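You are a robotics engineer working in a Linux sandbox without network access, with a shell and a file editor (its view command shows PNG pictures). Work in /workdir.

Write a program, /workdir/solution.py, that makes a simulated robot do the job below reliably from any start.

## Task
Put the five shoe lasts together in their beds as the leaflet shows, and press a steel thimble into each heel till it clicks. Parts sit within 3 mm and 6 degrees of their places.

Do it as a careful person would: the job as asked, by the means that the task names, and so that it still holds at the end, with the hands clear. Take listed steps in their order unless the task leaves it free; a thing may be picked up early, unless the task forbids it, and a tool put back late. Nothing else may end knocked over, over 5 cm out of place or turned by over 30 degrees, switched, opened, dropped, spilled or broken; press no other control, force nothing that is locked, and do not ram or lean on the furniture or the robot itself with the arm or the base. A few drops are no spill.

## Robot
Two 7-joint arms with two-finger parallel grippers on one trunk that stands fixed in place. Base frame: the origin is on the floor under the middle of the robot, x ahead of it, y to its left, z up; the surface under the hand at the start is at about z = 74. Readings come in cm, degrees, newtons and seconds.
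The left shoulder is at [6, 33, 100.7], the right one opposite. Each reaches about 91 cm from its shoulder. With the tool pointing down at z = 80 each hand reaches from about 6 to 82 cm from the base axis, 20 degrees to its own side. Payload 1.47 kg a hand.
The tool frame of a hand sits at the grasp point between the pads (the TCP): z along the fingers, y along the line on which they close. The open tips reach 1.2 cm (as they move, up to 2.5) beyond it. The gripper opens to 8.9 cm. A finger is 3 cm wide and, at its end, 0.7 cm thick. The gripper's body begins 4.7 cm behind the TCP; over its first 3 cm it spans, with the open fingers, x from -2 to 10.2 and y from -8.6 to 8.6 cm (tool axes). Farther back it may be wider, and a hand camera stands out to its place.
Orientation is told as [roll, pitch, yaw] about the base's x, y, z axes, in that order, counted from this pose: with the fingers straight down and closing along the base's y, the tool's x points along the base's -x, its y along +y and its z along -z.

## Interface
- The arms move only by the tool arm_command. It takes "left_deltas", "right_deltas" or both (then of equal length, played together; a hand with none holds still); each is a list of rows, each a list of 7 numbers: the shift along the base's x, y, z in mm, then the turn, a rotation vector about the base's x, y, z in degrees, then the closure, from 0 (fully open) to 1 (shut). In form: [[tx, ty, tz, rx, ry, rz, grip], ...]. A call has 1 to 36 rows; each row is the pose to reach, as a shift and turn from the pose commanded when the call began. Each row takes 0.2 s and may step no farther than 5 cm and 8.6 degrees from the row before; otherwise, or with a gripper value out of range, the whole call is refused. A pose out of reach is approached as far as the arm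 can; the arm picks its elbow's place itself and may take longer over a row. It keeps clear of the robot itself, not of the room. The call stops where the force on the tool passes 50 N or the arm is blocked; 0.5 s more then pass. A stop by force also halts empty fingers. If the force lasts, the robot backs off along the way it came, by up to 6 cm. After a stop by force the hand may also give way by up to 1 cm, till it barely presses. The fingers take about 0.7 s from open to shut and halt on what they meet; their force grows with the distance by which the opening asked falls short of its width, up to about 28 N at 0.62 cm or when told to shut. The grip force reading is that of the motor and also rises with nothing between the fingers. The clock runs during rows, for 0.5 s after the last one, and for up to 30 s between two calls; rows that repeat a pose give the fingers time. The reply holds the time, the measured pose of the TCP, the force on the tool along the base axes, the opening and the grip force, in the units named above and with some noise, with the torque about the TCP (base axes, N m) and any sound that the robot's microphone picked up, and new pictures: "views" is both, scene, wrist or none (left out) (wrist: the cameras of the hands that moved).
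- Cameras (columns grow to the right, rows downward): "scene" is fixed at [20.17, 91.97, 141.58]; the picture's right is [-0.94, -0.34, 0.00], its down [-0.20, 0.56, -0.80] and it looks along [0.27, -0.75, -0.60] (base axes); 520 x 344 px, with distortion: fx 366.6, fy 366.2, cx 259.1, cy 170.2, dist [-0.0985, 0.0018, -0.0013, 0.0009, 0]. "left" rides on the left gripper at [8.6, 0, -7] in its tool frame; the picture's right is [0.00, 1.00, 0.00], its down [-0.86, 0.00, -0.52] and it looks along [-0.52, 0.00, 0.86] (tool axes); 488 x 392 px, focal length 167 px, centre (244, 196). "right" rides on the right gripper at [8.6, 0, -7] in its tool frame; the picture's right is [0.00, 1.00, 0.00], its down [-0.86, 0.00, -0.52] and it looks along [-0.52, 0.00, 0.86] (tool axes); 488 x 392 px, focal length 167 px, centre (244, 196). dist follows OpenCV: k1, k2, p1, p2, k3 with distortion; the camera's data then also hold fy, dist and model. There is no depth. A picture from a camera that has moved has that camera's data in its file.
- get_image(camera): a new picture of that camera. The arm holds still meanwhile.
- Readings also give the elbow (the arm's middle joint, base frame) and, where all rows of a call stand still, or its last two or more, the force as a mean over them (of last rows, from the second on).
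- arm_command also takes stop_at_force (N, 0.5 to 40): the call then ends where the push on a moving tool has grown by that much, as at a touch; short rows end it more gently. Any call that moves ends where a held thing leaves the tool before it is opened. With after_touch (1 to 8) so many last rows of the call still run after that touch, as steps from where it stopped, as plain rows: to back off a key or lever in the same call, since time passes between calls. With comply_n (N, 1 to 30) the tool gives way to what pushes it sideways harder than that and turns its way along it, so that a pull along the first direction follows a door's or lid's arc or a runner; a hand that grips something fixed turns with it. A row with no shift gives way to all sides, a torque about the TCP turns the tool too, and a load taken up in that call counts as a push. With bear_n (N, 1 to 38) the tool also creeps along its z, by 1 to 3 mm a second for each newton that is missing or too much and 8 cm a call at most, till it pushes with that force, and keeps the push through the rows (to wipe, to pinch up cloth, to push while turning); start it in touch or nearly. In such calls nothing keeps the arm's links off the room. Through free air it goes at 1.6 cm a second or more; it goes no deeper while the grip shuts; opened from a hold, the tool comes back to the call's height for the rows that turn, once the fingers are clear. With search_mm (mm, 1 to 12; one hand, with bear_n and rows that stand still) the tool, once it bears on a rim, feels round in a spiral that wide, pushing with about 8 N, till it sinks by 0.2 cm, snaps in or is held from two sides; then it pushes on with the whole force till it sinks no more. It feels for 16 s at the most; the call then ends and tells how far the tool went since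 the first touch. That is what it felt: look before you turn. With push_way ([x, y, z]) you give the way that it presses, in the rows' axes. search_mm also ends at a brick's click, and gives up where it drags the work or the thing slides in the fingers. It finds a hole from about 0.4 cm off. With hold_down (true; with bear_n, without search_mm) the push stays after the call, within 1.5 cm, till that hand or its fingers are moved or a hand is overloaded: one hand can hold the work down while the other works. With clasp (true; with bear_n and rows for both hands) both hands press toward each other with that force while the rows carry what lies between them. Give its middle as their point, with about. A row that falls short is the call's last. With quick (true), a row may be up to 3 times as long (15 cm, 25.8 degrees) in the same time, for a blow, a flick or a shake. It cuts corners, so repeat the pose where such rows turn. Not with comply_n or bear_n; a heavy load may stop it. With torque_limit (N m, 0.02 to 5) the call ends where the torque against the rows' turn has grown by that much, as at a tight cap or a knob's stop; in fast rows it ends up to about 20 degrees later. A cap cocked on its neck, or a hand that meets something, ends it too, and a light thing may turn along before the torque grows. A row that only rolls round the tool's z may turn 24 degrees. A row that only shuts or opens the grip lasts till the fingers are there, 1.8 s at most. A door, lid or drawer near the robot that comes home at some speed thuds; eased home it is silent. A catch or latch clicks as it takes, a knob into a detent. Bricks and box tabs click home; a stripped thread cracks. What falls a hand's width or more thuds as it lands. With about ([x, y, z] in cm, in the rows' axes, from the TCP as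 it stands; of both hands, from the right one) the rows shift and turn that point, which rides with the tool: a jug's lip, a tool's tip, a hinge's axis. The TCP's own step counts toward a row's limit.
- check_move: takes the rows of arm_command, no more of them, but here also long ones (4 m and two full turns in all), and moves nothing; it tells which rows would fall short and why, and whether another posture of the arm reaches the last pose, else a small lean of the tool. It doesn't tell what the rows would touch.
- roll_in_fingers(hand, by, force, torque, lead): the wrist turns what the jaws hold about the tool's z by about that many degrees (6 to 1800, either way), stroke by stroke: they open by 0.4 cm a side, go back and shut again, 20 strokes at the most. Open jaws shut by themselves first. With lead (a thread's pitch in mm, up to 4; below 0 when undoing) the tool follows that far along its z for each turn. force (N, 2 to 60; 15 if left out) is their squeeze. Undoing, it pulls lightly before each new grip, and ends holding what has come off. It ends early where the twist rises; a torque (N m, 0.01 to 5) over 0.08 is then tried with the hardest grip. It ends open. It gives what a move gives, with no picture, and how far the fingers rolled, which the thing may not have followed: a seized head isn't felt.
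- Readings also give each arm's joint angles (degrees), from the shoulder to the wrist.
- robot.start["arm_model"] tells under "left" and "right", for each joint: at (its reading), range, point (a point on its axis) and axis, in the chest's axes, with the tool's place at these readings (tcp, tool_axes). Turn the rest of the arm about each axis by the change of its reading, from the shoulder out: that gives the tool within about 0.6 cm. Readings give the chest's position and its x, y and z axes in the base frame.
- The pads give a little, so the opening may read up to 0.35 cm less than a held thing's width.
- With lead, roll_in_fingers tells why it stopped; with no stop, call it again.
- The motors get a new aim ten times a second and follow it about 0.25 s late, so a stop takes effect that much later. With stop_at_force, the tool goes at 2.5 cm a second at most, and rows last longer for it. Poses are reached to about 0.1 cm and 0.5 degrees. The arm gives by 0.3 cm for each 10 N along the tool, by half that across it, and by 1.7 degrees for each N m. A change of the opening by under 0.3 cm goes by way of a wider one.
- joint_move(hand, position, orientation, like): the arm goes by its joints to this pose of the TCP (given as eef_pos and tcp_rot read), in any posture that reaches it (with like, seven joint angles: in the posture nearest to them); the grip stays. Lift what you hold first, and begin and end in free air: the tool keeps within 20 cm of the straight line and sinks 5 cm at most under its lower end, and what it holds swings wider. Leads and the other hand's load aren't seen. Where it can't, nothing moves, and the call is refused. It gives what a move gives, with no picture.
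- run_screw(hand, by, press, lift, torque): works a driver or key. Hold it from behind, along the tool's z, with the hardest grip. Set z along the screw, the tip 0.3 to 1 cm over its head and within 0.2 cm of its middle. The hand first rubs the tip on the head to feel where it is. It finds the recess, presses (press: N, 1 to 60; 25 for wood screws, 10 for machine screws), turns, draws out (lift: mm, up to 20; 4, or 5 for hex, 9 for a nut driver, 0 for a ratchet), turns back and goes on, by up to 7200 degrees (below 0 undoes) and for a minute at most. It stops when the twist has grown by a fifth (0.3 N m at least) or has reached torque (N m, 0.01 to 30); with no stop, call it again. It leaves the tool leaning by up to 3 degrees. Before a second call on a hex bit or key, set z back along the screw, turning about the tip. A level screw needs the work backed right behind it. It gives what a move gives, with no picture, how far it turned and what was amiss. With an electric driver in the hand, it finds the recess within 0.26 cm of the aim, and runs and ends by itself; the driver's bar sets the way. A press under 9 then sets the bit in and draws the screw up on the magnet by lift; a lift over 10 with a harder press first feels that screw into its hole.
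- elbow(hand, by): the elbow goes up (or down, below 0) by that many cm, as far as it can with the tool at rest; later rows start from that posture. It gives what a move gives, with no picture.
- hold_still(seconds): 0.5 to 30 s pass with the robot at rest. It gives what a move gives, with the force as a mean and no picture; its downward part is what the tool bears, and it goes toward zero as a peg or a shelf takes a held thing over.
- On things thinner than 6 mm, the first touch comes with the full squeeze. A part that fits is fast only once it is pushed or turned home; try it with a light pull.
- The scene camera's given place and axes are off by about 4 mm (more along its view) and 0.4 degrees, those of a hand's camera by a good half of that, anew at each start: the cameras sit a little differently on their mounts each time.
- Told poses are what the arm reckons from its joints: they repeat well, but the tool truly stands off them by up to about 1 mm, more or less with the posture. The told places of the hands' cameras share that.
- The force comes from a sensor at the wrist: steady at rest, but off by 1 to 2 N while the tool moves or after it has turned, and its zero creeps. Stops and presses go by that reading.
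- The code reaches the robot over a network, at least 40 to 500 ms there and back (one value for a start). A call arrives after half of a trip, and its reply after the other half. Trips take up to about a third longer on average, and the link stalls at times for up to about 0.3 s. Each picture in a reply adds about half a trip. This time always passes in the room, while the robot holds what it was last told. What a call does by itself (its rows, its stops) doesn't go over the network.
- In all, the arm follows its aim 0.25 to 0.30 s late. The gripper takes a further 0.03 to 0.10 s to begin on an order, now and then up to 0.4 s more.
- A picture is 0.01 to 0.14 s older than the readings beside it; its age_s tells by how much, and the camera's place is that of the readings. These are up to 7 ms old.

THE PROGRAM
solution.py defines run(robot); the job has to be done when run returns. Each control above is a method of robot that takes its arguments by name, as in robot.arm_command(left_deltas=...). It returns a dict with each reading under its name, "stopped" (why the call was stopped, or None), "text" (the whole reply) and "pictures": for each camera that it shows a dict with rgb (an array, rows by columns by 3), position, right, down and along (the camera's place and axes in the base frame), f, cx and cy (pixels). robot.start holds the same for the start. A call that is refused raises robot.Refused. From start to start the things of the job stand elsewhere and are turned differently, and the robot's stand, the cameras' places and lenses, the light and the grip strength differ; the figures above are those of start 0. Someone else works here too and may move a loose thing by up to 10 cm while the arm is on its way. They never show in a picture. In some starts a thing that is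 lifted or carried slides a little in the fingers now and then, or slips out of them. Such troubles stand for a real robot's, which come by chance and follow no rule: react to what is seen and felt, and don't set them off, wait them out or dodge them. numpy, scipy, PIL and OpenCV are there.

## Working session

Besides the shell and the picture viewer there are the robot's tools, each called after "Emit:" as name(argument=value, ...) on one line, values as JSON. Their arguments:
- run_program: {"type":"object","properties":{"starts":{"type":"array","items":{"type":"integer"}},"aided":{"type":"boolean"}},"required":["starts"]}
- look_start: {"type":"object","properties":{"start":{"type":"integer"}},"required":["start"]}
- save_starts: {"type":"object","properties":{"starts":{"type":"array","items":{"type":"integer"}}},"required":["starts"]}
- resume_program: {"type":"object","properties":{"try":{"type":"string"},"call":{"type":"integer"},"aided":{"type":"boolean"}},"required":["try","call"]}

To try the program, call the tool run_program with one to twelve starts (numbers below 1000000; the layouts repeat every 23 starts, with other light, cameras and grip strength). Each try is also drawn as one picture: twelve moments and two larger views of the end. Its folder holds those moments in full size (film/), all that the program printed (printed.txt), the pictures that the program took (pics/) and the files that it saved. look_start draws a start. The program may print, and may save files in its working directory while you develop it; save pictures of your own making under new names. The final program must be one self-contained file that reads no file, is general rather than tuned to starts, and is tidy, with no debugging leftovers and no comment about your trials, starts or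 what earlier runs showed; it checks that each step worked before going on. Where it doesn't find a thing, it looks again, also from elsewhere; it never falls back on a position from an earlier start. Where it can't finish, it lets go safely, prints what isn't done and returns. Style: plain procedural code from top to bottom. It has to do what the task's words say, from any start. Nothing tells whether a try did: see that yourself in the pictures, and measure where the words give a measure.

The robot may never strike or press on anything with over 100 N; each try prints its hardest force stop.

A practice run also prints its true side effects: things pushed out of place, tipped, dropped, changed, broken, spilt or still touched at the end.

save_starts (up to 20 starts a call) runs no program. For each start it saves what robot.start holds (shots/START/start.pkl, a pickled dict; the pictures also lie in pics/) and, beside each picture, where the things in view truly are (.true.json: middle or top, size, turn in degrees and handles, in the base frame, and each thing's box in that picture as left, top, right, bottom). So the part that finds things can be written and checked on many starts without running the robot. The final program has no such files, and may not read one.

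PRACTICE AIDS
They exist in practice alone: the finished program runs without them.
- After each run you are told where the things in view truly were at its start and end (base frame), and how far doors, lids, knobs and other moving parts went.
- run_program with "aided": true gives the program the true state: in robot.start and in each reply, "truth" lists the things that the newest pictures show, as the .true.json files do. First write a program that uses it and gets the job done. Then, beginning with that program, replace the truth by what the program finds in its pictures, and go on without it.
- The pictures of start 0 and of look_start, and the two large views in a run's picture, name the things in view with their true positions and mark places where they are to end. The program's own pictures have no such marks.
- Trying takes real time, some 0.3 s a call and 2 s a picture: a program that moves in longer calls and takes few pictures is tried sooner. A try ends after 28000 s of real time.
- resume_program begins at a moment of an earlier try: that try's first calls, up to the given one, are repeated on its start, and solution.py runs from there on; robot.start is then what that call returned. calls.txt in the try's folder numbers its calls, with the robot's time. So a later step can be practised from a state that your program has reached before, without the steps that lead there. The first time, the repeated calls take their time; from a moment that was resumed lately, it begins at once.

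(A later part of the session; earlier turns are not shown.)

```bash
cd /workdir && wc -l src/*.py && cat mk.sh body_main.py && cat src/a_base.py src/b_arm.py
```

```text
   301 src/a_base.py
   241 src/b_arm.py
   218 src/c_cam.py
   198 src/d_parts.py
    38 src/dev.py
   185 src/e_small.py
   114 src/f_plan.py
   238 src/g_survey.py
   548 src/h_work.py
  2081 total
cat src/[a-z]_*.py > lib.py; cat lib.py src/dev.py body.py > solution.py
_new_job=new_job;JOB=[]
def new_job(robot):
    JOB.append(_new_job(Spy(robot)));JOB[0]['tag']='sweep';return JOB[0]
_run=run
def run(robot):
    try:
        _run(robot)
    finally:
        job=JOB[0];dump(job);print(' '*1500)
        print('RESULT',undone(job),[t['tries'] for t in job['things']])
"""Put five shoe lasts together in their beds and press a thimble into each heel.

Lengths are in cm, angles in degrees, forces in N. Poses are 4 x 4 matrices in the base frame.
Both halves of a last share one frame: origin on the sole under the dovetail, x toward the toe, z up.
A thimble's frame has its origin in its foot and z toward its flange.
"""
import itertools

import cv2
import numpy as np
from scipy.interpolate import CubicSpline
from scipy.ndimage import gaussian_filter1d
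from scipy.spatial.transform import Rotation

# ---------------------------------------------------------------- the robot

HANDS = ("left", "right")
OTHER = {"left": "right", "right": "left"}
SIDE = {"left": 1, "right": -1}
SHOULDER = {"left": np.array([6, 33, 100.7]), "right": np.array([6, -33, 100.7])}
UPPER_ARM, FOREARM, WRIST_OFFSET, HAND_LENGTH = 29.77, 35.1, 7.6, 24.68
UPPER_ARM_CRANK, FOREARM_CRANK = 10.16, 12.75
OPEN, EMPTY = 8.9, 0.6
CAMERA_MOUNT = np.array([[0, -0.85627, -0.51653, 8.57],
                         [1, 0, 0, 0],
                         [0, -0.51653, 0.85627, -7.03],
                         [0, 0, 0, 1]])
X, Y, Z = np.eye(3)
POINT_DOWN = np.diag([-1.0, 1, -1, 1])

# ---------------------------------------------------------------- the bench

TABLE = 74.0
BED_FLOOR = TABLE + 1.2
PLATE_TOP = TABLE + 1.7
# The plate is screwed to the bench. Its frame is that of the middle last, and these are given in it.
PLATE_CORNERS = ((-9.2, -19.25), (10.95, 19.25))
BENCH_CORNERS = ((-23.6, -46.0), (38.0, 64.0))
WALL_Y = -55.0
BED_STEP = (0.265, -7.4, 0)
BED_GROWTH = np.array([0.0422, 0.0268])
BED_OUTLINE = np.array([
    (-6.59, 0.55), (-6.65, -0.26), (-6.35, -1.00), (-5.83, -1.60), (-5.13, -1.94), (-4.40, -2.12),
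    (-3.65, -2.20), (-2.91, -2.22), (-2.16, -2.21), (-1.43, -2.15), (-0.70, -2.10), (0.04, -2.09),
    (0.77, -2.14), (1.50, -2.24), (2.22, -2.39), (2.93, -2.61), (3.66, -2.74), (4.41, -2.81),
    (5.16, -2.80), (5.90, -2.73), (6.64, -2.58), (7.36, -2.34), (8.04, -1.99), (8.65, -1.50),
    (9.11, -0.84), (9.14, -0.03), (8.68, 0.60), (8.15, 1.14), (7.54, 1.58), (6.90, 1.96),
    (6.21, 2.26), (5.51, 2.52), (4.78, 2.70), (4.04, 2.79), (3.29, 2.81), (2.54, 2.77),
    (1.81, 2.68), (1.07, 2.60), (0.34, 2.49), (-0.39, 2.40), (-1.13, 2.34), (-1.86, 2.29),
    (-2.59, 2.26), (-3.33, 2.22), (-4.08, 2.19), (-4.83, 2.07), (-5.55, 1.79), (-6.17, 1.30)])
BLOCK_HEIGHT = 1.6
LEAFLET = np.array([(x, y, z) for x, z in [*np.linspace((-0.3, 0), (13.2, 26.5), 9), (19, 0)]
                    for y in np.linspace(21, -21, 12)])

# ---------------------------------------------------------------- the parts

COLOURS = ("yellow", "green", "orange", "blue", "red")  # sizes 21 to 25, beds from left to right
HUES = (46, 120, 22, 216, 2.5)
WOOD = len(COLOURS)
# Cross-sections of size 23: share of the length, middle y, bottom z, top z, half widths at SECTION_LEVELS.
SECTION_LEVELS = np.array([0, 0.07, 0.25, 0.5, 0.76, 0.94, 1])
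SECTIONS = {
    "forepart": np.array([
        [0.000, 0.18, 0.00, 5.18, 1.84, 2.07, 2.15, 1.95, 1.62, 1.32, 1.19],
        [0.056, 0.20, 0.00, 5.39, 1.93, 2.07, 2.18, 2.00, 1.67, 1.36, 1.17],
        [0.206, 0.20, 0.00, 4.55, 2.05, 2.26, 2.37, 2.20, 1.78, 1.29, 0.97],
        [0.362, 0.07, 0.00, 3.45, 2.32, 2.53, 2.63, 2.46, 1.96, 1.38, 1.02],
        [0.539, -0.07, 0.02, 2.50, 2.36, 2.57, 2.63, 2.49, 2.00, 1.30, 0.88],
        [0.717, -0.24, 0.05, 2.09, 2.07, 2.20, 2.26, 2.14, 1.74, 1.21, 0.80],
        [0.858, -0.37, 0.07, 1.84, 1.55, 1.63, 1.66, 1.56, 1.23, 0.82, 0.50],
        [0.953, -0.45, 0.08, 1.53, 0.89, 0.91, 0.94, 0.87, 0.69, 0.41, 0.21],
        [0.997, -0.43, 0.07, 1.15, 0.36, 0.39, 0.37, 0.34, 0.28, 0.18, 0.06],
        [1.008, -0.42, 0.07, 0.99, 0.19, 0.19, 0.19, 0.16, 0.13, 0.08, 0.03]]),
    "heel": np.array([
        [-1.005, 0.00, 0.00, 5.52, 0.25, 0.33, 0.38, 0.35, 0.24, 0.10, 0.05],
        [-0.996, 0.00, 0.00, 5.54, 0.44, 0.50, 0.53, 0.49, 0.36, 0.29, 0.25],
        [-0.948, 0.00, 0.00, 5.58, 0.96, 1.05, 1.12, 1.05, 0.87, 0.69, 0.64],
        [-0.852, 0.00, 0.00, 5.60, 1.45, 1.56, 1.67, 1.51, 1.23, 1.04, 0.95],
        [-0.702, 0.00, 0.00, 5.60, 1.74, 1.88, 1.96, 1.81, 1.52, 1.26, 1.15],
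        [-0.495, 0.00, 0.00, 5.60, 1.84, 1.99, 2.07, 1.91, 1.60, 1.31, 1.19],
        [-0.250, 0.07, 0.00, 5.60, 1.84, 1.98, 2.07, 1.91, 1.62, 1.32, 1.20],
        [0.000, 0.19, 0.00, 5.60, 1.84, 2.05, 2.14, 1.95, 1.63, 1.33, 1.22]])}
LENGTH_SHARE = {"forepart": 0.58, "heel": 0.42}
TONGUE_DEPTH = 0.73
HEEL_HEIGHT = 5.6
HOLE_FROM_BACK = 2.58
THIMBLE_LENGTH, THIMBLE_RADIUS, FLANGE_RADIUS, FLANGE_THICKNESS, BORE_RADIUS = 2.8, 0.6, 0.8, 0.2, 0.42
# Centre of mass, and the directions that point down when the thing is at rest, upright first.
CENTRES = {"forepart": (3.25, 0.05, 1.7), "heel": (-3.08, 0.04, 2.64), "thimble": (0, 0, 1.5)}
RESTS = {
    "forepart": ((0, 0, -1), (0.36, 0.73, 0.58), (0.19, -0.83, 0.52), (0.44, 0, 0.9), (-0.92, 0.39, 0),
                 (-0.88, -0.48, 0)),
    "heel": ((0, 0, -1), (-0.08, 0.98, 0.19), (0.03, -0.98, 0.19), (1, 0, 0), (0, 0, 1)),
    "thimble": ((0, 0, -1), (1, 0, -0.08), (0, 0, 1))}
# Ways to grip size 23: the point between the pads, the line on which they close, the width there,
# how far the fingers reach below the point, and a cost.
GRIPS = {
    "forepart": (((3.3, 0.05, 1.3), Y, 5.3, 0.6, 0), ((1.5, 0.2, 2.6), Y, 4.5, 0.6, 15),
                 ((6.2, -0.2, 1.05), 0.1 * X + 0.995 * Z, 2.4, 0.6, 20)),
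    "heel": (((-2.6, 0.05, 1.5), Y, 4.35, 0.7, 0), ((-2.6, 0.05, 3.2), Y, 3.85, 0.7, 12),
             ((-3.2, 0, 3), X, 6.45, 1.2, 5), ((-2.6, 0.05, 2.8), Z, 5.6, 1.2, 30)),
    "thimble": (((0, 0, 2.7), Y, 1.6, 1.1, 0), ((0, 0, 2.7), Y, 1.6, 0.6, 8), ((0, 0, 1.4), Y, 1.4, 0.45, 10))}


# ---------------------------------------------------------------- geometry

def norm(v):
    return np.linalg.norm(v, axis=-1)


def unit(v):
    return v / np.maximum(norm(v), 1e-9)[..., None]


def dot(a, b):
    return (a * b).sum(-1)


def across(v, axis):
    """The share of v that is square to the axis."""
    return v - dot(v, axis)[..., None] * axis


def angle_about(a, b, axis):
    return np.degrees(np.arctan2(dot(np.cross(a, b), axis), dot(a, b)))


def angle_between(a, b):
    return np.degrees(np.arccos(np.clip(dot(unit(a), unit(b)), -1, 1)))


def shift(v):
    v = np.asarray(v, float)
    pose = np.tile(np.eye(4), v.shape[:-1] + (1, 1))
    pose[..., :3, 3] = v
    return pose


def turn(vector):
    vector = np.asarray(vector, float)
    pose = shift(0 * vector)
    matrices = Rotation.from_rotvec(vector.reshape(-1, 3), degrees=True).as_matrix()
    pose[..., :3, :3] = matrices.reshape(vector.shape + (3,))
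    return pose


def turn_onto(a, b):
    """The least turn that takes the direction a onto b."""
    axis = np.cross(a, b)
    return turn((unit(axis) if norm(axis) > 1e-6 else X) * angle_between(a, b))


def turn_between(a, b):
    """The rotation vector, in base axes, from pose a to pose b."""
    return Rotation.from_matrix(b[:3, :3] @ a[:3, :3].T).as_rotvec(degrees=True)


def about(point, rotation):
    return shift(point) @ rotation @ shift(-np.asarray(point))


def place_of(pose):
    return pose[..., :3, 3]


def apply(pose, points):
    return np.asarray(points) @ pose[:3, :3].T + pose[:3, 3]


def apply_each(poses, points):
    return points @ np.swapaxes(poses[..., :3, :3], -1, -2) + place_of(poses)[..., None, :]


def at_height(xy, z):
    xy = np.asarray(xy, float)
    return np.concatenate([xy, np.zeros(xy.shape[:-1] + (1,)) + np.asarray(z)[..., None]], -1)


def grid(*axes):
    return np.stack(np.meshgrid(*axes, indexing="ij"), -1)


def box_corners(low, high):
    return np.array(list(itertools.product(*zip(low, high))), float)


def outline_normals(outline):
    tangent = unit(np.roll(outline, -1, -2) - np.roll(outline, 1, -2))
    return np.stack([tangent[..., 1], -tangent[..., 0]], -1)


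# ---------------------------------------------------------------- shapes

def last_lofts(kind, size):
    """Rings of points, in order along x, for the body and, on a forepart, the tongue."""
    table = SECTIONS[kind]
    x = np.outer(table[:, 0], np.ones(7)) * (21 + size) / 1.5 * LENGTH_SHARE[kind]
    z = table[:, 2:3] + (table[:, 3:4] - table[:, 2:3]) * SECTION_LEVELS
    flanks = []
    for side in (1, -1):
        flank = np.stack([x, (table[:, 1:2] + side * table[:, 4:]) * (5.2 + 0.15 * size) / 5.5, z], -1)
        for axis in (0, 1):
            count = flank.shape[axis]
            spline = CubicSpline(np.arange(count), flank, axis=axis, bc_type="natural")
            flank = spline(np.arange(0, count - 0.9, 0.5))
        flanks.append(flank[:, ::side])
    lofts = [np.concatenate(flanks, 1)]
    if kind == "forepart":
        heights = (0.37, 2.3, 4.5, 4.7, 4.7, 4.5, 2.3, 0.37)
        widths = (1, 1, 1, 0.2, -0.2, -1, -1, -1)
        lofts.append(np.array([[(depth, half * w, h) for w, h in zip(widths, heights)]
                               for depth, half in ((-TONGUE_DEPTH, 0.59), (0, 0.33))]))
    return lofts


def circle(radius, z, count=24):
    angles = np.linspace(0, 2 * np.pi, count, endpoint=False)
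    return at_height(radius * np.stack([np.cos(angles), np.sin(angles)], -1), z)


def thimble_lofts():
    neck = THIMBLE_LENGTH - FLANGE_THICKNESS
    return [np.array([circle(THIMBLE_RADIUS, 0), circle(THIMBLE_RADIUS, neck)]),
            np.array([circle(FLANGE_RADIUS, neck), circle(FLANGE_RADIUS, THIMBLE_LENGTH)])]


def mesh_edges(lofts):
    """One row for each directed edge: its two corners, its own face and the face across it."""
    faces, first = [], 0
    for loft in lofts:
        index = first + np.arange(loft[..., 0].size).reshape(loft.shape[:2])
        beside = np.roll(index, -1, 1)
        faces += list(np.stack([index[:-1], beside[:-1], beside[1:], index[1:]], -1).reshape(-1, 4))
        faces += [index[0, ::-1], index[-1]]
        first += index.size
    owner = {edge: i for i, face in enumerate(faces) for edge in zip(face, np.roll(face, -1))}
    return np.array([(a, b, face, owner[b, a]) for (a, b), face in owner.items()])


def new_thing(kind, size=None):
    """A forepart, heel or thimble whose pose is not known yet."""
    centre = np.array(CENTRES[kind], float)
    if kind == "thimble":
        name, size, lofts = "thimble", None, thimble_lofts()
    else:
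        name, lofts = f"{COLOURS[size]} {kind}", last_lofts(kind, size)
        centre[0] *= (21 + size) / 23
    pieces = [lofts[0][:8], lofts[0][7:], lofts[1]] if kind == "forepart" else lofts
    return {"name": name, "kind": kind, "size": size, "centre": centre, "pose": None, "last_pose": None,
            "failed": [], "tries": 0,
            **dict.fromkeys(("seated", "plugged", "clicked", "shifted", "doubted", "missing"), False),
            "points": np.concatenate([loft.reshape(-1, 3) for loft in lofts]),
            "edges": mesh_edges(lofts), "pieces": [piece.reshape(-1, 3) for piece in pieces]}


def hole_mouth(heel):
    return np.array([heel["points"][:, 0].min() + HOLE_FROM_BACK, 0, HEEL_HEIGHT])


def centre_of(thing):
    return apply(thing["pose"], thing["centre"])


def latest_pose(thing):
    return thing["last_pose"] if thing["pose"] is None else thing["pose"]


def part(job, kind, size):
    return next(thing for thing in job["things"] if (thing["kind"], thing["size"]) == (kind, size))


def other_half(job, thing):
    return part(job, "heel" if thing["kind"] == "forepart" else "forepart", thing["size"])


def joined(job, thing):
    """Whether the thing is a half of a last that hangs on the other half by the dovetail."""
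    if thing["kind"] == "thimble" or other_half(job, thing)["pose"] is None:
        return False
    relative = np.linalg.inv(other_half(job, thing)["pose"]) @ thing["pose"]
    return (abs(place_of(relative)) < (0.8, 0.8, 5)).all() and norm(turn_between(np.eye(4), relative)) < 15


def thimbles(job):
    return [thing for thing in job["things"] if thing["kind"] == "thimble"]


def bed_pose(job, size):
    return job["plate"] @ shift(np.multiply(BED_STEP, size - 2))


def bed_outlines():
    return np.array([BED_OUTLINE * (1 + BED_GROWTH * k) + np.multiply(BED_STEP[:2], k) for k in range(-2, 3)])


def depth_within(job, corners, points):
    """How far the points lie inside a rectangle of the plate's frame."""
    local = apply(np.linalg.inv(job["plate"]), points)[..., :2]
    return np.minimum(local - corners[0], corners[1] - local).min(-1)


# ---------------------------------------------------------------- kinematics, with the elbow up

def solve_arm(hand, poses):
    """For tool poses: joint angles, the reach to spare (below 0 if out of reach), elbow and wrist."""
    axis, shoulder = poses[..., :3, 2], SHOULDER[hand]
    hand_root = place_of(poses) - HAND_LENGTH * axis
    outward = unit(across((hand_root - shoulder) * (1, 1, 0), axis))
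    for _ in range(14):
        wrist = hand_root - WRIST_OFFSET * outward
        span, ahead = norm(wrist - shoulder), unit(wrist - shoulder)
        above = unit(across(Z, ahead))
        dip = np.arccos(np.clip((span ** 2 + FOREARM ** 2 - UPPER_ARM ** 2) / (2 * span * FOREARM), -1, 1))
        dip = dip[..., None]
        roll_dip = dip + np.radians(FOREARM_CRANK)
        forearm = np.cos(roll_dip) * ahead - np.sin(roll_dip) * above
        outward = unit(outward + unit(across(forearm, axis)))
    elbow = wrist - FOREARM * (np.cos(dip) * ahead - np.sin(dip) * above)
    heading = unit(ahead * (1, 1, 0))
    hinge, sign = np.cross(Z, heading), -SIDE[hand]
    joints = np.stack([
        sign * angle_about(X, heading, Z),
        angle_about(Z, elbow - shoulder, hinge) - UPPER_ARM_CRANK,
        0 * span,
        angle_about(elbow - shoulder, wrist - elbow, hinge) + UPPER_ARM_CRANK + FOREARM_CRANK,
        sign * angle_about(hinge, np.cross(forearm, axis), forearm),
        angle_between(forearm, axis),
        sign * angle_about(outward, poses[..., :3, 0], axis)], -1)
    usable = ((abs(joints[..., 6]) < 167) & (abs(joints[..., 5] - 72) < 54) & (abs(joints[..., 4]) < 120)
              & (angle_between(outward, across(forearm, axis)) < 3) & (span > 21))
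    return joints, np.where(usable, UPPER_ARM + FOREARM - 0.5 - span, -10), elbow, wrist


def pose_of_joints(hand, joints):
    """The tool poses for rows of joint angles."""
    q = np.moveaxis(np.asarray(joints, float), -1, 0)[..., None]
    sign = -SIDE[hand]
    return (shift(SHOULDER[hand]) @ turn(sign * q[0] * Z) @ turn(q[1] * Y) @ turn(sign * q[2] * Z)
            @ shift(apply(turn(UPPER_ARM_CRANK * Y), UPPER_ARM * Z)) @ turn(q[3] * Y)
            @ shift(apply(turn(-FOREARM_CRANK * Y), FOREARM * Z)) @ turn(sign * q[4] * Z) @ turn(q[5] * Y)
            @ shift((-WRIST_OFFSET, 0, HAND_LENGTH)) @ turn((sign * q[6] + 180) * Z))


def upright_tool(place, yaw):
    return shift(place) @ turn(yaw * Z) @ POINT_DOWN


# ---------------------------------------------------------------- clearance

def tip_reach(gap):
    """How far the fingertips stand beyond the TCP at this opening."""
    return np.sqrt(5.47 ** 2 - (gap / 2 - 0.95) ** 2) - 3.0


def hand_balls(gap):
    """Balls (x, y, z, radius) that cover the hand, in the tool frame. All but the fingers' are padded."""
    tip, half = tip_reach(gap), gap / 2
    balls = [(9.4, 0, -8.4, 2.4), (7, 0, -10, 1.6), (5, 0, -11.5, 1.6), (-4, 0, -9.3, 3), (-4, 0, -11.5, 3)]
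    balls += [(0, 0, z, 5.2) for z in (-13.5, -17, -21, -25)]
    for side in (1, -1):
        balls += [(x, side * (half + 0.35), tip - 0.33, 0.37) for x in (-1.2, -0.6, 0, 0.6, 1.2)]
        balls += [(x, side * (half + 0.58), tip - up, 0.65) for x in (-1, 0, 1) for up in (1.3, 2.2, 3.1, 4)]
        balls += [(0, side * (half + 0.6), tip - 5.4, 1.4), (0, side * (3.8 + 0.4 * gap), tip - 6.9, 1.7)]
        balls += [(0, side * y, z, r) for y in (1, 3) for z, r in ((-7, 2.5), (-10, 3.6))]
    return np.array(balls)


def solid(pose, points, pad=0.0):
    """A convex obstacle round the points: its bounding planes and its bounding ball."""
    normals = unit(np.array([n for n in itertools.product((-3, -1, 0, 1, 3), repeat=3)
                             if 3 in np.abs(n) and (0 in n or 1 not in np.abs(n))], float)) @ pose[:3, :3].T
    points = apply(pose, points)
    middle = (points.min(0) + points.max(0)) / 2
    return normals, (points @ normals.T).max(0) + pad, middle, norm(points - middle).max() + pad


def half_space(point, normal):
    return normal[None], np.array([dot(point, normal)]), point, np.inf


def obstacles(job, hand, without=()):
    """Everything that this hand must keep off, but for the things named. Bench and plate come first."""
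    plate, (low, high) = job["plate"], PLATE_CORNERS
    found = [half_space(TABLE * Z, Z), solid(plate, box_corners((*low, -2), (*high, PLATE_TOP - BED_FLOOR))),
             half_space(apply(plate, WALL_Y * Y), plate[:3, 1]), solid(job["leaflet"], LEAFLET, 0.3), *job["clutter"]]
    for thing in job["things"]:
        sunk = thing["kind"] == "thimble" and thing["seated"]
        if thing["pose"] is not None and not sunk and not any(thing is other for other in without):
            found += [solid(thing["pose"], piece) for piece in thing["pieces"]]
    if hand:
        found.append(solid(park_pose(OTHER[hand]), box_corners((-30, -9, -32), (11, 9, 18)), 1.0))
    return found


def ball_clearance(solids, centres, radii):
    """The least distance, up to 3 cm, from each row of balls to the solids."""
    radii = np.broadcast_to(radii, centres.shape[:-1]).ravel()
    flat = centres.reshape(-1, 3)
    squares = dot(flat, flat)
    least = np.full(len(flat), 3.0)
    for normals, offsets, middle, size in solids:
        near = np.flatnonzero(squares - 2 * flat @ middle + middle @ middle < (size + radii + 3) ** 2)
        if len(near):
            least[near] = np.minimum(least[near], (flat[near] @ normals.T - offsets).max(1) - radii[near])
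    return least.reshape(centres.shape[:-1]).min(-1)


def hand_clearance(solids, poses, gap, load=None):
    """The clearance of the hand and its load (points in the tool frame) at each of the tool poses."""
    balls = hand_balls(gap)
    if load is not None:
        balls = np.concatenate([balls, np.c_[load, np.full(len(load), 0.3)]])
    return ball_clearance(solids, apply_each(poses, balls[:, :3]), balls[:, 3])


def arm_clearance(solids, elbow, wrist):
    return ball_clearance(solids, np.stack([wrist, (wrist + elbow) / 2, elbow], -2), (8, 9, 10.5))


def clearance(solids, hand, poses, gap, load=None):
    return np.minimum(hand_clearance(solids, poses, gap, load), arm_clearance(solids, *solve_arm(hand, poses)[2:]))


# ---------------------------------------------------------------- moving

def note(job, reply):
    job["readings"].update({key: value for key, value in reply.items() if key != "pictures"})
    job["clicks"] += any(sound in str(reply.get("heard")) for sound in ("snap", "click"))
    return reply


def told_pose(job, hand):
    pose = shift(job["readings"][f"{hand}_eef_pos"])
    pose[:3, :3] = Rotation.from_euler("xyz", job["readings"][f"{hand}_tcp_rot"], degrees=True).as_matrix()
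    return pose @ POINT_DOWN


def tool_pose(job, hand):
    return shift(job["arm_offset"][hand] + job["tool_offset"][hand]) @ told_pose(job, hand)


def finger_gap(job, hand):
    return float(np.clip(job["readings"][f"{hand}_finger_gap"], 0, OPEN))


def send(job, hand, steps, **options):
    """Play rows of (shift, turn) with the present grip."""
    rows = [[float(v) for v in (*np.multiply(step[:3], 10), *step[3:], job["closure"][hand])] for step in steps]
    return note(job, job["robot"].arm_command(**{f"{hand}_deltas": rows}, **options))


def move_by(job, hand, way, rotation=(0, 0, 0), speed=12.0, **options):
    """A straight move that starts and ends softly."""
    count = int(np.clip(np.ceil(max(norm(way) / (0.2 * speed), norm(rotation) / 4)), 1, 34))
    shares = (1 - np.cos(np.pi * np.arange(1, count + 1) / count)) / 2
    return send(job, hand, np.outer(np.r_[shares, 1, 1], np.r_[way, rotation]), **options)


def move_to(job, hand, goal, **options):
    here = tool_pose(job, hand)
    return move_by(job, hand, place_of(goal) - place_of(here), turn_between(here, goal), **options)


def set_gap(job, hand, gap):
    job["closure"][hand] = float(np.clip(1 - gap / OPEN, 0, 1))
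    return send(job, hand, np.zeros((1, 6)))


def drawn_back(hand, pose, distance):
    """The pose raised, and pulled in as far as the arm's reach asks."""
    inward = unit((SHOULDER[hand] - place_of(pose)) * (1, 1, 0))
    poses = shift(distance * (Z + np.outer(np.linspace(0, 1, 11), inward))) @ pose
    return poses[np.argmax(solve_arm(hand, poses)[1] > 0.3)]


def routes(job, hand, goal, load, without):
    """Yields routes of poses to the goal, lowest first: by how much they lack room, the poses and their joints."""
    solids, tall_things = obstacles(job, hand, without), [half_space((TABLE + HEEL_HEIGHT - 0.6) * Z, Z)]
    here, gap = tool_pose(job, hand), finger_gap(job, hand)
    for rises in sorted(itertools.product((0, 3, 7, 11, 16), repeat=2), key=sum):
        route = np.array([drawn_back(hand, pose, rise) for pose, rise in zip((here, goal), rises) if rise] + [goal])
        joints, spare, _, _ = solve_arm(hand, route)
        if spare.min() > -0.3:
            stations = np.r_[[job["readings"][f"{hand}_joint angles"]], joints]
            poses = pose_of_joints(hand, np.concatenate([np.linspace(a, b, 50) for a, b in zip(stations, stations[1:])]))
            yield max(lack_of_room(clearance(solids, hand, poses, gap, load), poses, 0.8),
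                      lack_of_room(clearance(tall_things, hand, poses, gap, load), poses, 0.4)), route, joints


def lack_of_room(room, poses, slope):
    """By how much a path falls short of room. It may have less only as it rises from its start or sinks to its end."""
    needs = [room[end] - 0.3 + slope * norm(across(place_of(poses) - place_of(poses[end]), Z)) for end in (0, -1)]
    return (np.minimum(np.minimum(*needs), 1.5) - room).max()


def travel(job, hand, goal, load=None, without=()):
    """Go to a pose in free air by the joints, on the lowest clear route. Tells whether it got there."""
    gap = finger_gap(job, hand)
    for _ in range(3):
        least, stations = 1.0, []
        for lack, route, joints in routes(job, hand, goal, load, without):
            if lack < least:
                least, stations = lack, list(zip(route, joints))
            if lack <= 0:
                break
        if least > 0: say("ROUTE", least, place_of(tool_pose(job, hand)), place_of(goal))
        if stations and all(swing(job, hand, *station) and finger_gap(job, hand) > gap - 1 for station in stations):
            return True
        if finger_gap(job, hand) < gap - 1:
            break
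        move_to(job, hand, drawn_back(hand, tool_pose(job, hand), 3), stop_at_force=10)
    return False


def swing(job, hand, goal, like, halvings=2):
    """One move by the joints, to the goal in the posture given. Where it is refused, it is made in halves."""
    place = place_of(goal) - job["arm_offset"][hand] - job["tool_offset"][hand]
    angles = Rotation.from_matrix((goal @ POINT_DOWN)[:3, :3]).as_euler("xyz", degrees=True)
    try:
        note(job, job["robot"].joint_move(hand=hand, position=place.tolist(), orientation=angles.tolist(),
                                          like=like.tolist()))
    except job["robot"].Refused:
        middle = (like + job["readings"][f"{hand}_joint angles"]) / 2
        return (halvings > 0 and swing(job, hand, pose_of_joints(hand, middle), middle, halvings - 1)
                and swing(job, hand, goal, like, halvings - 1))
    return norm(place_of(tool_pose(job, hand)) - place_of(goal)) < 1.0


def park_pose(hand):
    return upright_tool(SHOULDER[hand] + (29, 0, 14), 180)


def park(job, hand):
    goal = park_pose(hand)
    return norm(place_of(tool_pose(job, hand)) - place_of(goal)) < 1.0 or travel(job, hand, goal)


def go(job, hand, goal, load=None, without=()):
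    """Travel with the other arm out of the way."""
    return park(job, OTHER[hand]) and travel(job, hand, goal, load, without)
```

```bash
cd /workdir && cat src/c_cam.py src/d_parts.py
```

```text
# ---------------------------------------------------------------- pictures

def chroma(image):
    red, green, blue = np.moveaxis(image, -1, 0)
    return np.stack([red - (green + blue) / 2, (green - blue) * 0.866], -1)


def hue_axis(hue):
    return np.array([np.cos(np.radians(hue)), np.sin(np.radians(hue))], np.float32)


def white_balanced(rgb):
    """The picture scaled so that its commonest tint, that of the bench, is a mid grey."""
    image = rgb.astype(np.float32)
    samples = image[:300:3, ::3].reshape(-1, 3) + 1
    samples = samples[(samples.min(1) > 0.62 * samples.max(1)) & (samples.mean(1) > 0.6 * samples.mean())]
    tints = samples / samples.mean(1, keepdims=True)
    white = np.median(tints, 0)
    for _ in range(3):
        apart = abs(tints - white).max(1)
        white = np.median(tints[apart <= np.median(apart)], 0)
    return image * (150 / np.median(samples.mean(1)) / white).astype(np.float32)


def colour_labels(image):
    """For each pixel the index of its part colour, WOOD, or -1."""
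    hue, saturation, value = cv2.split(cv2.cvtColor(cv2.GaussianBlur(image, (0, 0), 0.7), cv2.COLOR_RGB2HSV))
    labels = np.full(hue.shape, -1, np.int8)
    bands = ((WOOD, 22, 90, 0.25), (0, 40, 62, 0.42), (1, 90, 160, 0.2), (2, 13, 28, 0.55), (3, 195, 235, 0.36),
             (4, -12, 12, 0.42))
    for label, low, high, least in bands:
        labels[((hue - low) % 360 < high - low) & (saturation > least) & (saturation * value > 12)] = label
    return labels


def make_view(job, hand, picture):
    camera = shift(picture["position"])
    axes = np.array([picture["right"], picture["down"], picture["along"]], float).T
    camera[:3, :3] = Rotation.from_matrix(axes).as_matrix()
    image = white_balanced(picture["rgb"])
    view = {"hand": hand, "told": camera, "image": image, "labels": colour_labels(image),
            "focal": picture["f"], "middle": np.array([picture["cx"], picture["cy"]]) - 0.5,
            "gap": finger_gap(job, hand)}
    locate_view(job, view)
    return view


def camera_pose(view, arm_offset, mount_error):
    return shift(arm_offset) @ view["told"] @ shift(mount_error[:3]) @ turn(mount_error[3:])


def locate_view(job, view):
    """Apply the calibration to a view, and mark the pixels that its own hand hides."""
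    hand = view["hand"]
    view["camera"] = camera_pose(view, job["arm_offset"][hand], job["mount_error"][hand])
    view["tool"] = shift(job["arm_offset"][hand]) @ view["told"] @ np.linalg.inv(CAMERA_MOUNT)
    tip, half = tip_reach(view["gap"]), view["gap"] / 2
    finger = box_corners((-1.55, half, tip - 4.6), (1.55, half + 1.25, tip - 0.9))
    finger = np.r_[finger, box_corners((-1.55, half, tip - 1), (1.55, half + 0.7, tip))]
    link = np.r_[box_corners((-1.4, half, tip - 6.5), (1.4, half + 1.4, tip - 4)),
                 box_corners((-1, 1, -7), (1, 5 + 0.45 * view["gap"], tip - 5.8))]
    body = box_corners((-2, -5.2, -7.5), (2.1, 5.2, -4.6))
    fingers = [finger, link, finger * (1, -1, 1), link * (1, -1, 1)]
    view["palm"] = grown(silhouette(view, view["tool"], [body]), 2)
    view["hidden"] = grown(silhouette(view, view["tool"], fingers), 2) | view["palm"]


def look(job, hand):
    view = make_view(job, hand, job["robot"].get_image(camera=hand)["pictures"][hand])
    job["tool_offset"][hand] += place_of(view["tool"]) - place_of(tool_pose(job, hand))
    return view


def project(view, points, camera=None):
    camera = view["camera"] if camera is None else camera
    local = (points - place_of(camera)) @ camera[:3, :3]
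    return local[..., :2] / np.maximum(local[..., 2:], 0.3) * view["focal"] + view["middle"]


def back_project(view, pixel, z):
    """Where the ray through a pixel meets the level z."""
    ray = view["camera"][:3, :3] @ np.r_[(pixel - view["middle"]) / view["focal"], 1]
    eye = place_of(view["camera"])
    return eye + ray * (z - eye[2]) / min(ray[2], -1e-3)


def sample(channel, pixels):
    """The channel's values at a 2-D array of pixels; NaN outside the picture."""
    return cv2.remap(channel, pixels.astype(np.float32), None, cv2.INTER_LINEAR, borderValue=(np.nan,) * 4)


def masked(channel, hidden):
    return np.where(hidden, np.nan, channel).astype(np.float32)


def grown(mask, pixels):
    return cv2.dilate(mask.astype(np.uint8), np.ones((2 * pixels + 1,) * 2, np.uint8)) > 0


def silhouette(view, pose, pieces):
    mask = np.zeros(view["labels"].shape, np.uint8)
    for piece in pieces:
        points = apply(pose, piece)
        points = points[(points - place_of(view["camera"])) @ view["camera"][:3, 2] > 0.3]
        if len(points):
            pixels = np.round(project(view, points).clip(-6000, 6000) * 4).astype(np.int32)
            cv2.fillConvexPoly(mask, cv2.convexHull(pixels), 1, shift=2)
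    return mask > 0


def find_edges(channel, pixels, normals, reach, brightness=None):
    """Along each normal the place where the channel falls most steeply, and by how much it falls.

    A change of brightness, which is sharper than one of colour, counts where it goes with the fall."""
    steps = np.arange(-reach - 2, reach + 2.01, 0.25)
    lines = pixels[:, None] + steps[:, None] * normals[:, None]
    profiles = sample(channel, lines)
    seen = np.isfinite(profiles).all(1)
    profiles = np.nan_to_num(profiles)
    slope = -gaussian_filter1d(profiles, 3, axis=1, order=1, mode="nearest")
    if brightness is not None:
        change = gaussian_filter1d(np.nan_to_num(sample(brightness, lines)), 3, axis=1, order=1, mode="nearest")
        slope = np.sqrt(np.maximum(slope, 0) * (abs(slope) + 0.7 * abs(change)))
    row, peak = np.arange(len(pixels)), slope[:, 8:-8].argmax(1) + 8
    before, top, after = slope[row, peak - 1], slope[row, peak], slope[row, peak + 1]
    offset = steps[peak] + 0.25 * np.clip((before - after) / (2 * (before - 2 * top + after) - 1e-6), -1, 1)
    fall = (profiles[row, peak - 8] - profiles[row, peak + 8]) * (top >= np.maximum(before, after))
    return pixels + offset[:, None] * normals, np.where(seen, fall, np.nan)


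def robust_step(misfit, values, spread, scale):
    """One Gauss-Newton step that discounts misfits beyond the scale and keeps values within their spread."""
    errors = misfit(values)
    slopes = np.stack([(misfit(values + 1e-3 * step) - errors) * 1e3 for step in np.eye(len(values))], -1)
    prior = 0.25 / np.square(spread)
    step = np.zeros(len(values))
    for _ in range(3):
        weighted = slopes.T / (1 + ((errors + slopes @ step) / scale) ** 2)
        step = -np.linalg.solve(weighted @ slopes + np.diag(prior), weighted @ errors + prior * values)
    return values + step


def top_down(views, channels, points):
    """The channels of all views sampled at a 2-D array of points; NaN where a view does not see them."""
    return np.array([sample(masked(channel, view["hidden"]), project(view, points))
                     for view, channel in zip(views, channels)])


def mean_seen(values, axis=0):
    return np.nansum(values, axis) / np.maximum(np.isfinite(values).sum(axis), 1)


# ---------------------------------------------------------------- the plate, and calibrating on it

def find_plate(views):
    """The plate's rough pose from the pattern of its five wooden beds, or None."""
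    cell = 0.25
    xs, ys = np.arange(20, 100, cell), np.arange(-60, 60, cell)
    wood = top_down(views, [view["labels"] == WOOD for view in views], at_height(grid(xs, ys), PLATE_TOP))
    wood = mean_seen(wood).astype(np.float32)
    best, pose = 0.6, None
    for yaw in np.arange(-20, 21, 2):
        pattern = np.zeros((104, 168), np.float32)
        outlines = apply(turn(yaw * Z), at_height(bed_outlines(), 0))[..., 1::-1] / cell + (84, 52)
        cv2.fillPoly(pattern, list(np.round(outlines).astype(np.int32)), 1)
        _, score, _, (column, row) = cv2.minMaxLoc(cv2.matchTemplate(wood, pattern, cv2.TM_CCOEFF_NORMED))
        if score > best:
            best, pose = score, shift((xs[row + 52], ys[column + 84], BED_FLOOR)) @ turn(yaw * Z)
    return pose


def bed_edges(view, camera, plate, reach):
    """Points of the beds' outlines (plate frame), where the picture shows them, and their normals there."""
    outlines = bed_outlines()
    points, outward = outlines.reshape(-1, 2), outline_normals(outlines).reshape(-1, 2)
    eye = apply(np.linalg.inv(plate), place_of(camera))
    points = at_height(points, (PLATE_TOP - BED_FLOOR) * (dot(eye[:2] - points, outward) > 0))
    pixels = project(view, apply(plate, points), camera)
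    normals = -outline_normals(pixels.reshape(outlines.shape)).reshape(-1, 2)
    light = view["image"] if reach > 2 else view["image"] ** 2 / 300
    covered = view["hidden"] | ((view["labels"] >= 0) & (view["labels"] != WOOD))
    found, fall = find_edges(masked(light[..., 0] - light[..., 2], covered), pixels, normals, reach)
    good = fall > 12
    return points[good], found[good], normals[good]


def calibrate(job, views):
    """Fit the plate's pose, each camera's seat on its mount and each arm's offset to the beds' outlines."""
    rough = job["plate"]

    def plate_at(values):
        return shift((*values[:2], 0)) @ rough @ turn(values[2] * Z)

    def camera_at(values, view):
        own = values[3:].reshape(2, 9)[HANDS.index(view["hand"])]
        return camera_pose(view, own[:3], own[3:])

    def misfit(values):
        plate = plate_at(values)
        return np.concatenate([dot(project(view, apply(plate, points), camera_at(values, view)) - found, normals)
                               for view, (points, found, normals) in zip(views, edges)])

    values = np.zeros(21)
    spread = np.r_[2, 2, 3, np.tile([0.05, 0.05, 0.02, 0.3, 0.3, 0.5, 0.3, 0.3, 0.3], 2)]
    for reach in (7, 5, 4, 3, 2, 1.5, 1.5):
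        edges = [bed_edges(view, camera_at(values, view), plate_at(values), reach) for view in views]
        values = robust_step(misfit, values, spread, reach / 4)
    errors = abs(misfit(values))
    if len(errors) < 300 or np.median(errors) > 0.45:
        return False
    job["plate"] = plate_at(values)
    for hand, own in zip(HANDS, values[3:].reshape(2, 9)):
        job["arm_offset"][hand], job["mount_error"][hand] = own[:3], own[3:]
    for view in views:
        locate_view(job, view)
    return True


# ---------------------------------------------------------------- finding the halves of the lasts

REACHES = (8, 6, 4, 3, 2, 1.5, 1.5)  # pixels within which the rounds of a fit look for edges


def contour(view, thing, pose):
    """Points of the thing (its own frame) along its outline in a picture, their pixels and outward normals."""
    edges, pixels = thing["edges"], project(view, apply(pose, thing["points"]))
    a, b = pixels[edges[:, 0]], pixels[edges[:, 1]]
    facing = np.bincount(edges[:, 2], a[:, 0] * b[:, 1] - a[:, 1] * b[:, 0]) < 0
    rim = edges[facing[edges[:, 2]] & ~facing[edges[:, 3]], :2]
    a, b = pixels[rim[:, 0]], pixels[rim[:, 1]]
    ends = np.cumsum(np.r_[0, norm(b - a)])
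    stops = np.arange(0.5, ends[-1], max(2.0, ends[-1] / 250))
    i = np.searchsorted(ends, stops) - 1
    share = ((stops - ends[i]) / norm(b - a)[i])[:, None]
    points = thing["points"][rim[i, 0]] * (1 - share) + thing["points"][rim[i, 1]] * share
    pixels, normals = project(view, apply(pose, points)), unit(b - a)[i, ::-1] * (-1, 1)
    beside = ((pixels + 0.3 * normals) @ (1, 1j))[:, None]
    outer = abs(np.angle((b @ (1, 1j) - beside) / (a @ (1, 1j) - beside)).sum(1)) < 3
    return points[outer], pixels[outer], normals[outer]


def part_view(job, thing, view):
    """The view with the masks and channels that show this part, blanked where something else may cover it."""
    def channels(image, choosiness):
        tint = chroma(image)
        colour = np.maximum(tint @ axis - choosiness * abs(tint @ (axis[::-1] * (-1, 1))), -3)
        return masked(colour, blind), image.min(2)

    labels, axis = view["labels"], hue_axis(HUES[thing["size"]])
    others = ((labels >= 0) & (labels != WOOD) & (labels != thing["size"])).astype(np.uint8)
    blind = view["hidden"] | (cv2.morphologyEx(others, cv2.MORPH_OPEN, np.ones((3, 3))) > 0)
    mate = other_half(job, thing)
    if latest_pose(mate) is not None:
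        blind = blind | silhouette(view, latest_pose(mate), mate["pieces"])
    bench = bench_points(job, 2, TABLE).reshape(-1, 3)
    unsure = blind | ~silhouette(view, np.eye(4), [bench]) | silhouette(view, job["leaflet"], [LEAFLET])
    light, coarse, own = view["image"] ** 2 / 150, channels(view["image"], 1), (labels == thing["size"]) & ~unsure
    glare = grown(own, 12) & ~own & (coarse[0] > 14)
    return dict(view, unsure=unsure | glare, own=own, glare=glare, coarse=coarse, fine=channels(light, 0),
                dark=masked(-light.max(2), view["hidden"]))


def hole_edges(view, heel, pose, reach):
    """Points round a heel's hole, where the picture shows them, their normals and contrast."""
    points = hole_mouth(heel) + circle(THIMBLE_RADIUS, 0)
    pixels = project(view, apply(pose, points))
    normals = -outline_normals(pixels)
    found, fall = find_edges(view["dark"], pixels, normals, reach)
    return points, found, normals, fall


def outline_edges(job, view, thing, pose, reach):
    """The outline's points that are in sight, where the picture shows them, their normals and contrast."""
    points, pixels, normals = contour(view, thing, pose)
    if len(points) == 0:
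        return points, pixels, normals, np.zeros(0)
    colour, brightness = view["coarse" if reach > 2 else "fine"]
    found, fall = find_edges(colour, pixels + 0.4 * normals, normals, reach, brightness)
    edges = [points, found, normals, fall]
    eye = apply(np.linalg.inv(pose), place_of(view["camera"]))
    if thing["kind"] == "heel" and not thing["plugged"] and unit(eye - hole_mouth(thing))[2] > 0.35:
        edges = [np.concatenate(pair) for pair in zip(edges, hole_edges(view, thing, pose, reach))]
    world = apply(pose, edges[0])
    seen = np.isfinite(edges[3]) & ((world[:, 2] > PLATE_TOP) | (depth_within(job, PLATE_CORNERS, world) < 0))
    return [values[seen] for values in edges]


def fit_outline(job, thing, views, start, spread, frame=None, reaches=REACHES):
    """The pose that fits the outlines best, and the share of them that it fits.

    It may leave the start by about the spread: three shifts and three turns in the given frame."""
    frame = shift(apply(start, thing["centre"])) if frame is None else frame
    local = np.linalg.inv(frame) @ start

    def pose_at(values):
        return frame @ shift(values[:3]) @ turn(values[3:]) @ local

    def misfit(values):
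        pose = pose_at(values)
        return np.concatenate([dot(project(view, apply(pose, points)) - found, normals)[fall > 8]
                               for view, (points, found, normals, fall) in zip(views, edges)])

    values = np.zeros(6)
    for reach in reaches:
        edges = [outline_edges(job, view, thing, pose_at(values), reach) for view in views]
        values = robust_step(misfit, values, spread, reach / 3)
    return pose_at(values), (abs(misfit(values)) < 0.8).sum() / max(sum(len(e[0]) for e in edges), 40)


def overlap(view, thing, pose):
    """How well the silhouette matches the colour patch, and the shift in pixels that would centre it."""
    shape = silhouette(view, pose, thing["pieces"]) & ~view["unsure"]
    both = np.count_nonzero(shape & view["own"])
    if both == 0:
        return 0, np.zeros(2)
    drawn, seen = (cv2.moments(mask.astype(np.uint8), True) for mask in (shape, view["own"]))
    apart = [seen[key] / seen["m00"] - drawn[key] / drawn["m00"] for key in ("m10", "m01")]
    return both / (drawn["m00"] + seen["m00"] - both), np.array(apart)


def patch_at(view, spot):
    """The view cut down to the colour patch that lies at a spot of the bench."""
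    corners = project(view, spot + box_corners((-6, -6, -2), (6, 6, 5)))
    left, top = np.clip(corners.min(0), 0, np.subtract(view["own"].shape[::-1], 2)).astype(int)
    right, bottom = np.maximum(corners.max(0), (left + 2, top + 2)).astype(int)
    cut = dict(view, middle=view["middle"] - (left, top),
               **{key: view[key][top:bottom, left:right] for key in ("labels", "own", "glare", "unsure")})
    _, patches = cv2.connectedComponents((cut["own"] | cut["glare"]).astype(np.uint8))
    core = silhouette(cut, shift(spot), [box_corners((-1, -1, -1), (1, 1, 1))])
    return dict(cut, own=cut["own"] & np.isin(patches, patches[core]))


def best_views(views, spot, count):
    """The views that show a spot most fully and from nearest by."""
    def worth(view):
        pixels = project(view, spot + circle(3, 0, 12))
        return np.mean(sample(view["hidden"].astype(np.float32), pixels[None]) == 0) ** 3 / norm(
            place_of(view["camera"]) - spot)

    return [view for view in sorted(views, key=worth, reverse=True)[:count] if worth(view) > 0.004]


def floor_at(job, spot):
    return PLATE_TOP if depth_within(job, PLATE_CORNERS, at_height(spot[:2], 0)) > 0 else TABLE


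def resting_pose(job, thing, rest, yaw, spot):
    pose = turn(yaw * Z) @ turn_onto(np.array(rest, float), -Z)
    lift = floor_at(job, spot) - apply(pose, thing["points"])[:, 2].min()
    return shift(at_height((spot - apply(pose, thing["centre"]))[:2], lift)) @ pose


def bench_points(job, cell, z, near=None, radius=0):
    """A grid of points at the level z, over the bench or round a spot."""
    low, high = apply(job["plate"], at_height(BENCH_CORNERS, 0)) if near is None else (near - radius, near + radius)
    return at_height(grid(np.arange(low[0], high[0], cell), np.arange(low[1], high[1], cell)), z)


def colour_spots(job, views):
    """The middles of the patches where most views agree on the part's colour, largest first."""
    points = bench_points(job, 0.4, TABLE + 2)
    votes = np.array([sample(masked(view["own"], view["unsure"]), project(view, points)) for view in views])
    count, patches, stats, _ = cv2.connectedComponentsWithStats((mean_seen(votes) > 0.6).astype(np.uint8))
    order = sorted(range(1, count), key=lambda i: -stats[i, cv2.CC_STAT_AREA])
    spots = [points[patches == i].mean(0) for i in order if stats[i, cv2.CC_STAT_AREA] > 25]
    return [spot for spot in spots if ball_clearance([solid(job["leaflet"], LEAFLET)], spot[None], 0) > 0][:4]


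def poses_at(job, thing, views, spot, rests):
    """The likeliest resting poses of a part at a spot."""
    patches = [patch_at(view, spot) for view in views[:3]]
    ranked = []
    for rest, yaw in itertools.product(rests, range(0, 360, 20)):
        pose = resting_pose(job, thing, rest, yaw, spot)
        for patch in patches[1::-1]:
            middle = apply(pose, thing["centre"])
            aim = project(patch, middle) + overlap(patch, thing, pose)[1]
            pose = resting_pose(job, thing, rest, yaw, back_project(patch, aim, middle[2]))
        ranked.append((np.mean([overlap(patch, thing, pose)[0] for patch in patches]), pose))
    return [pose for score, pose in sorted(ranked, key=lambda entry: -entry[0])[:2 + len(rests)] if score > 0.5]


def tilt_of(pose):
    return angle_between(pose[..., :3, 2], Z)


def settle_on(job, thing, views, start, level):
    """Fit from a starting pose, level on the bench or freely. Gives the fit's quality and the pose."""
    views = best_views(views, apply(start, thing["centre"]), 4)
    if not views:
        return 0, start
    pose, share = fit_outline(job, thing, views, start, (2, 2, 0.01, 0.01, 0.01, 20) if level else (1, 1, 1, 15, 15, 15))
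    cover = np.mean([overlap(patch_at(view, apply(pose, thing["centre"])), thing, pose)[0] for view in views])
    return np.clip(2 * cover - 0.8, share - 0.25, share), pose


def find_part(job, thing, views):
    """The pose of a part in these views, or None."""
    views = [part_view(job, thing, view) for view in views]
    fits = [(0.6, None)]
    if thing["last_pose"] is not None:
        level = tilt_of(thing["last_pose"]) < 1 and abs(place_of(thing["last_pose"])[2] - TABLE) < 0.3
        for start, level in ((thing["last_pose"], level), (bed_pose(job, thing["size"]), False)):
            quality, pose = settle_on(job, thing, views, start, level)
            fits.append((quality if level or in_its_place(job, thing, pose) else min(quality, 0.3 + quality / 2), pose))
    for rests in (RESTS[thing["kind"]][:1], RESTS[thing["kind"]]):
        if max(quality for quality, _ in fits) > 0.8:
            break
        for spot in colour_spots(job, views):
            nearest = best_views(views, spot, 3)
            for start in poses_at(job, thing, nearest, spot, rests) if nearest else ():
                fits.append(settle_on(job, thing, views, start, len(rests) == 1))
    thing["quality"] = sorted(quality for quality, _ in fits)[::-1]
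    return max(fits, key=lambda fit: fit[0])[1]
```

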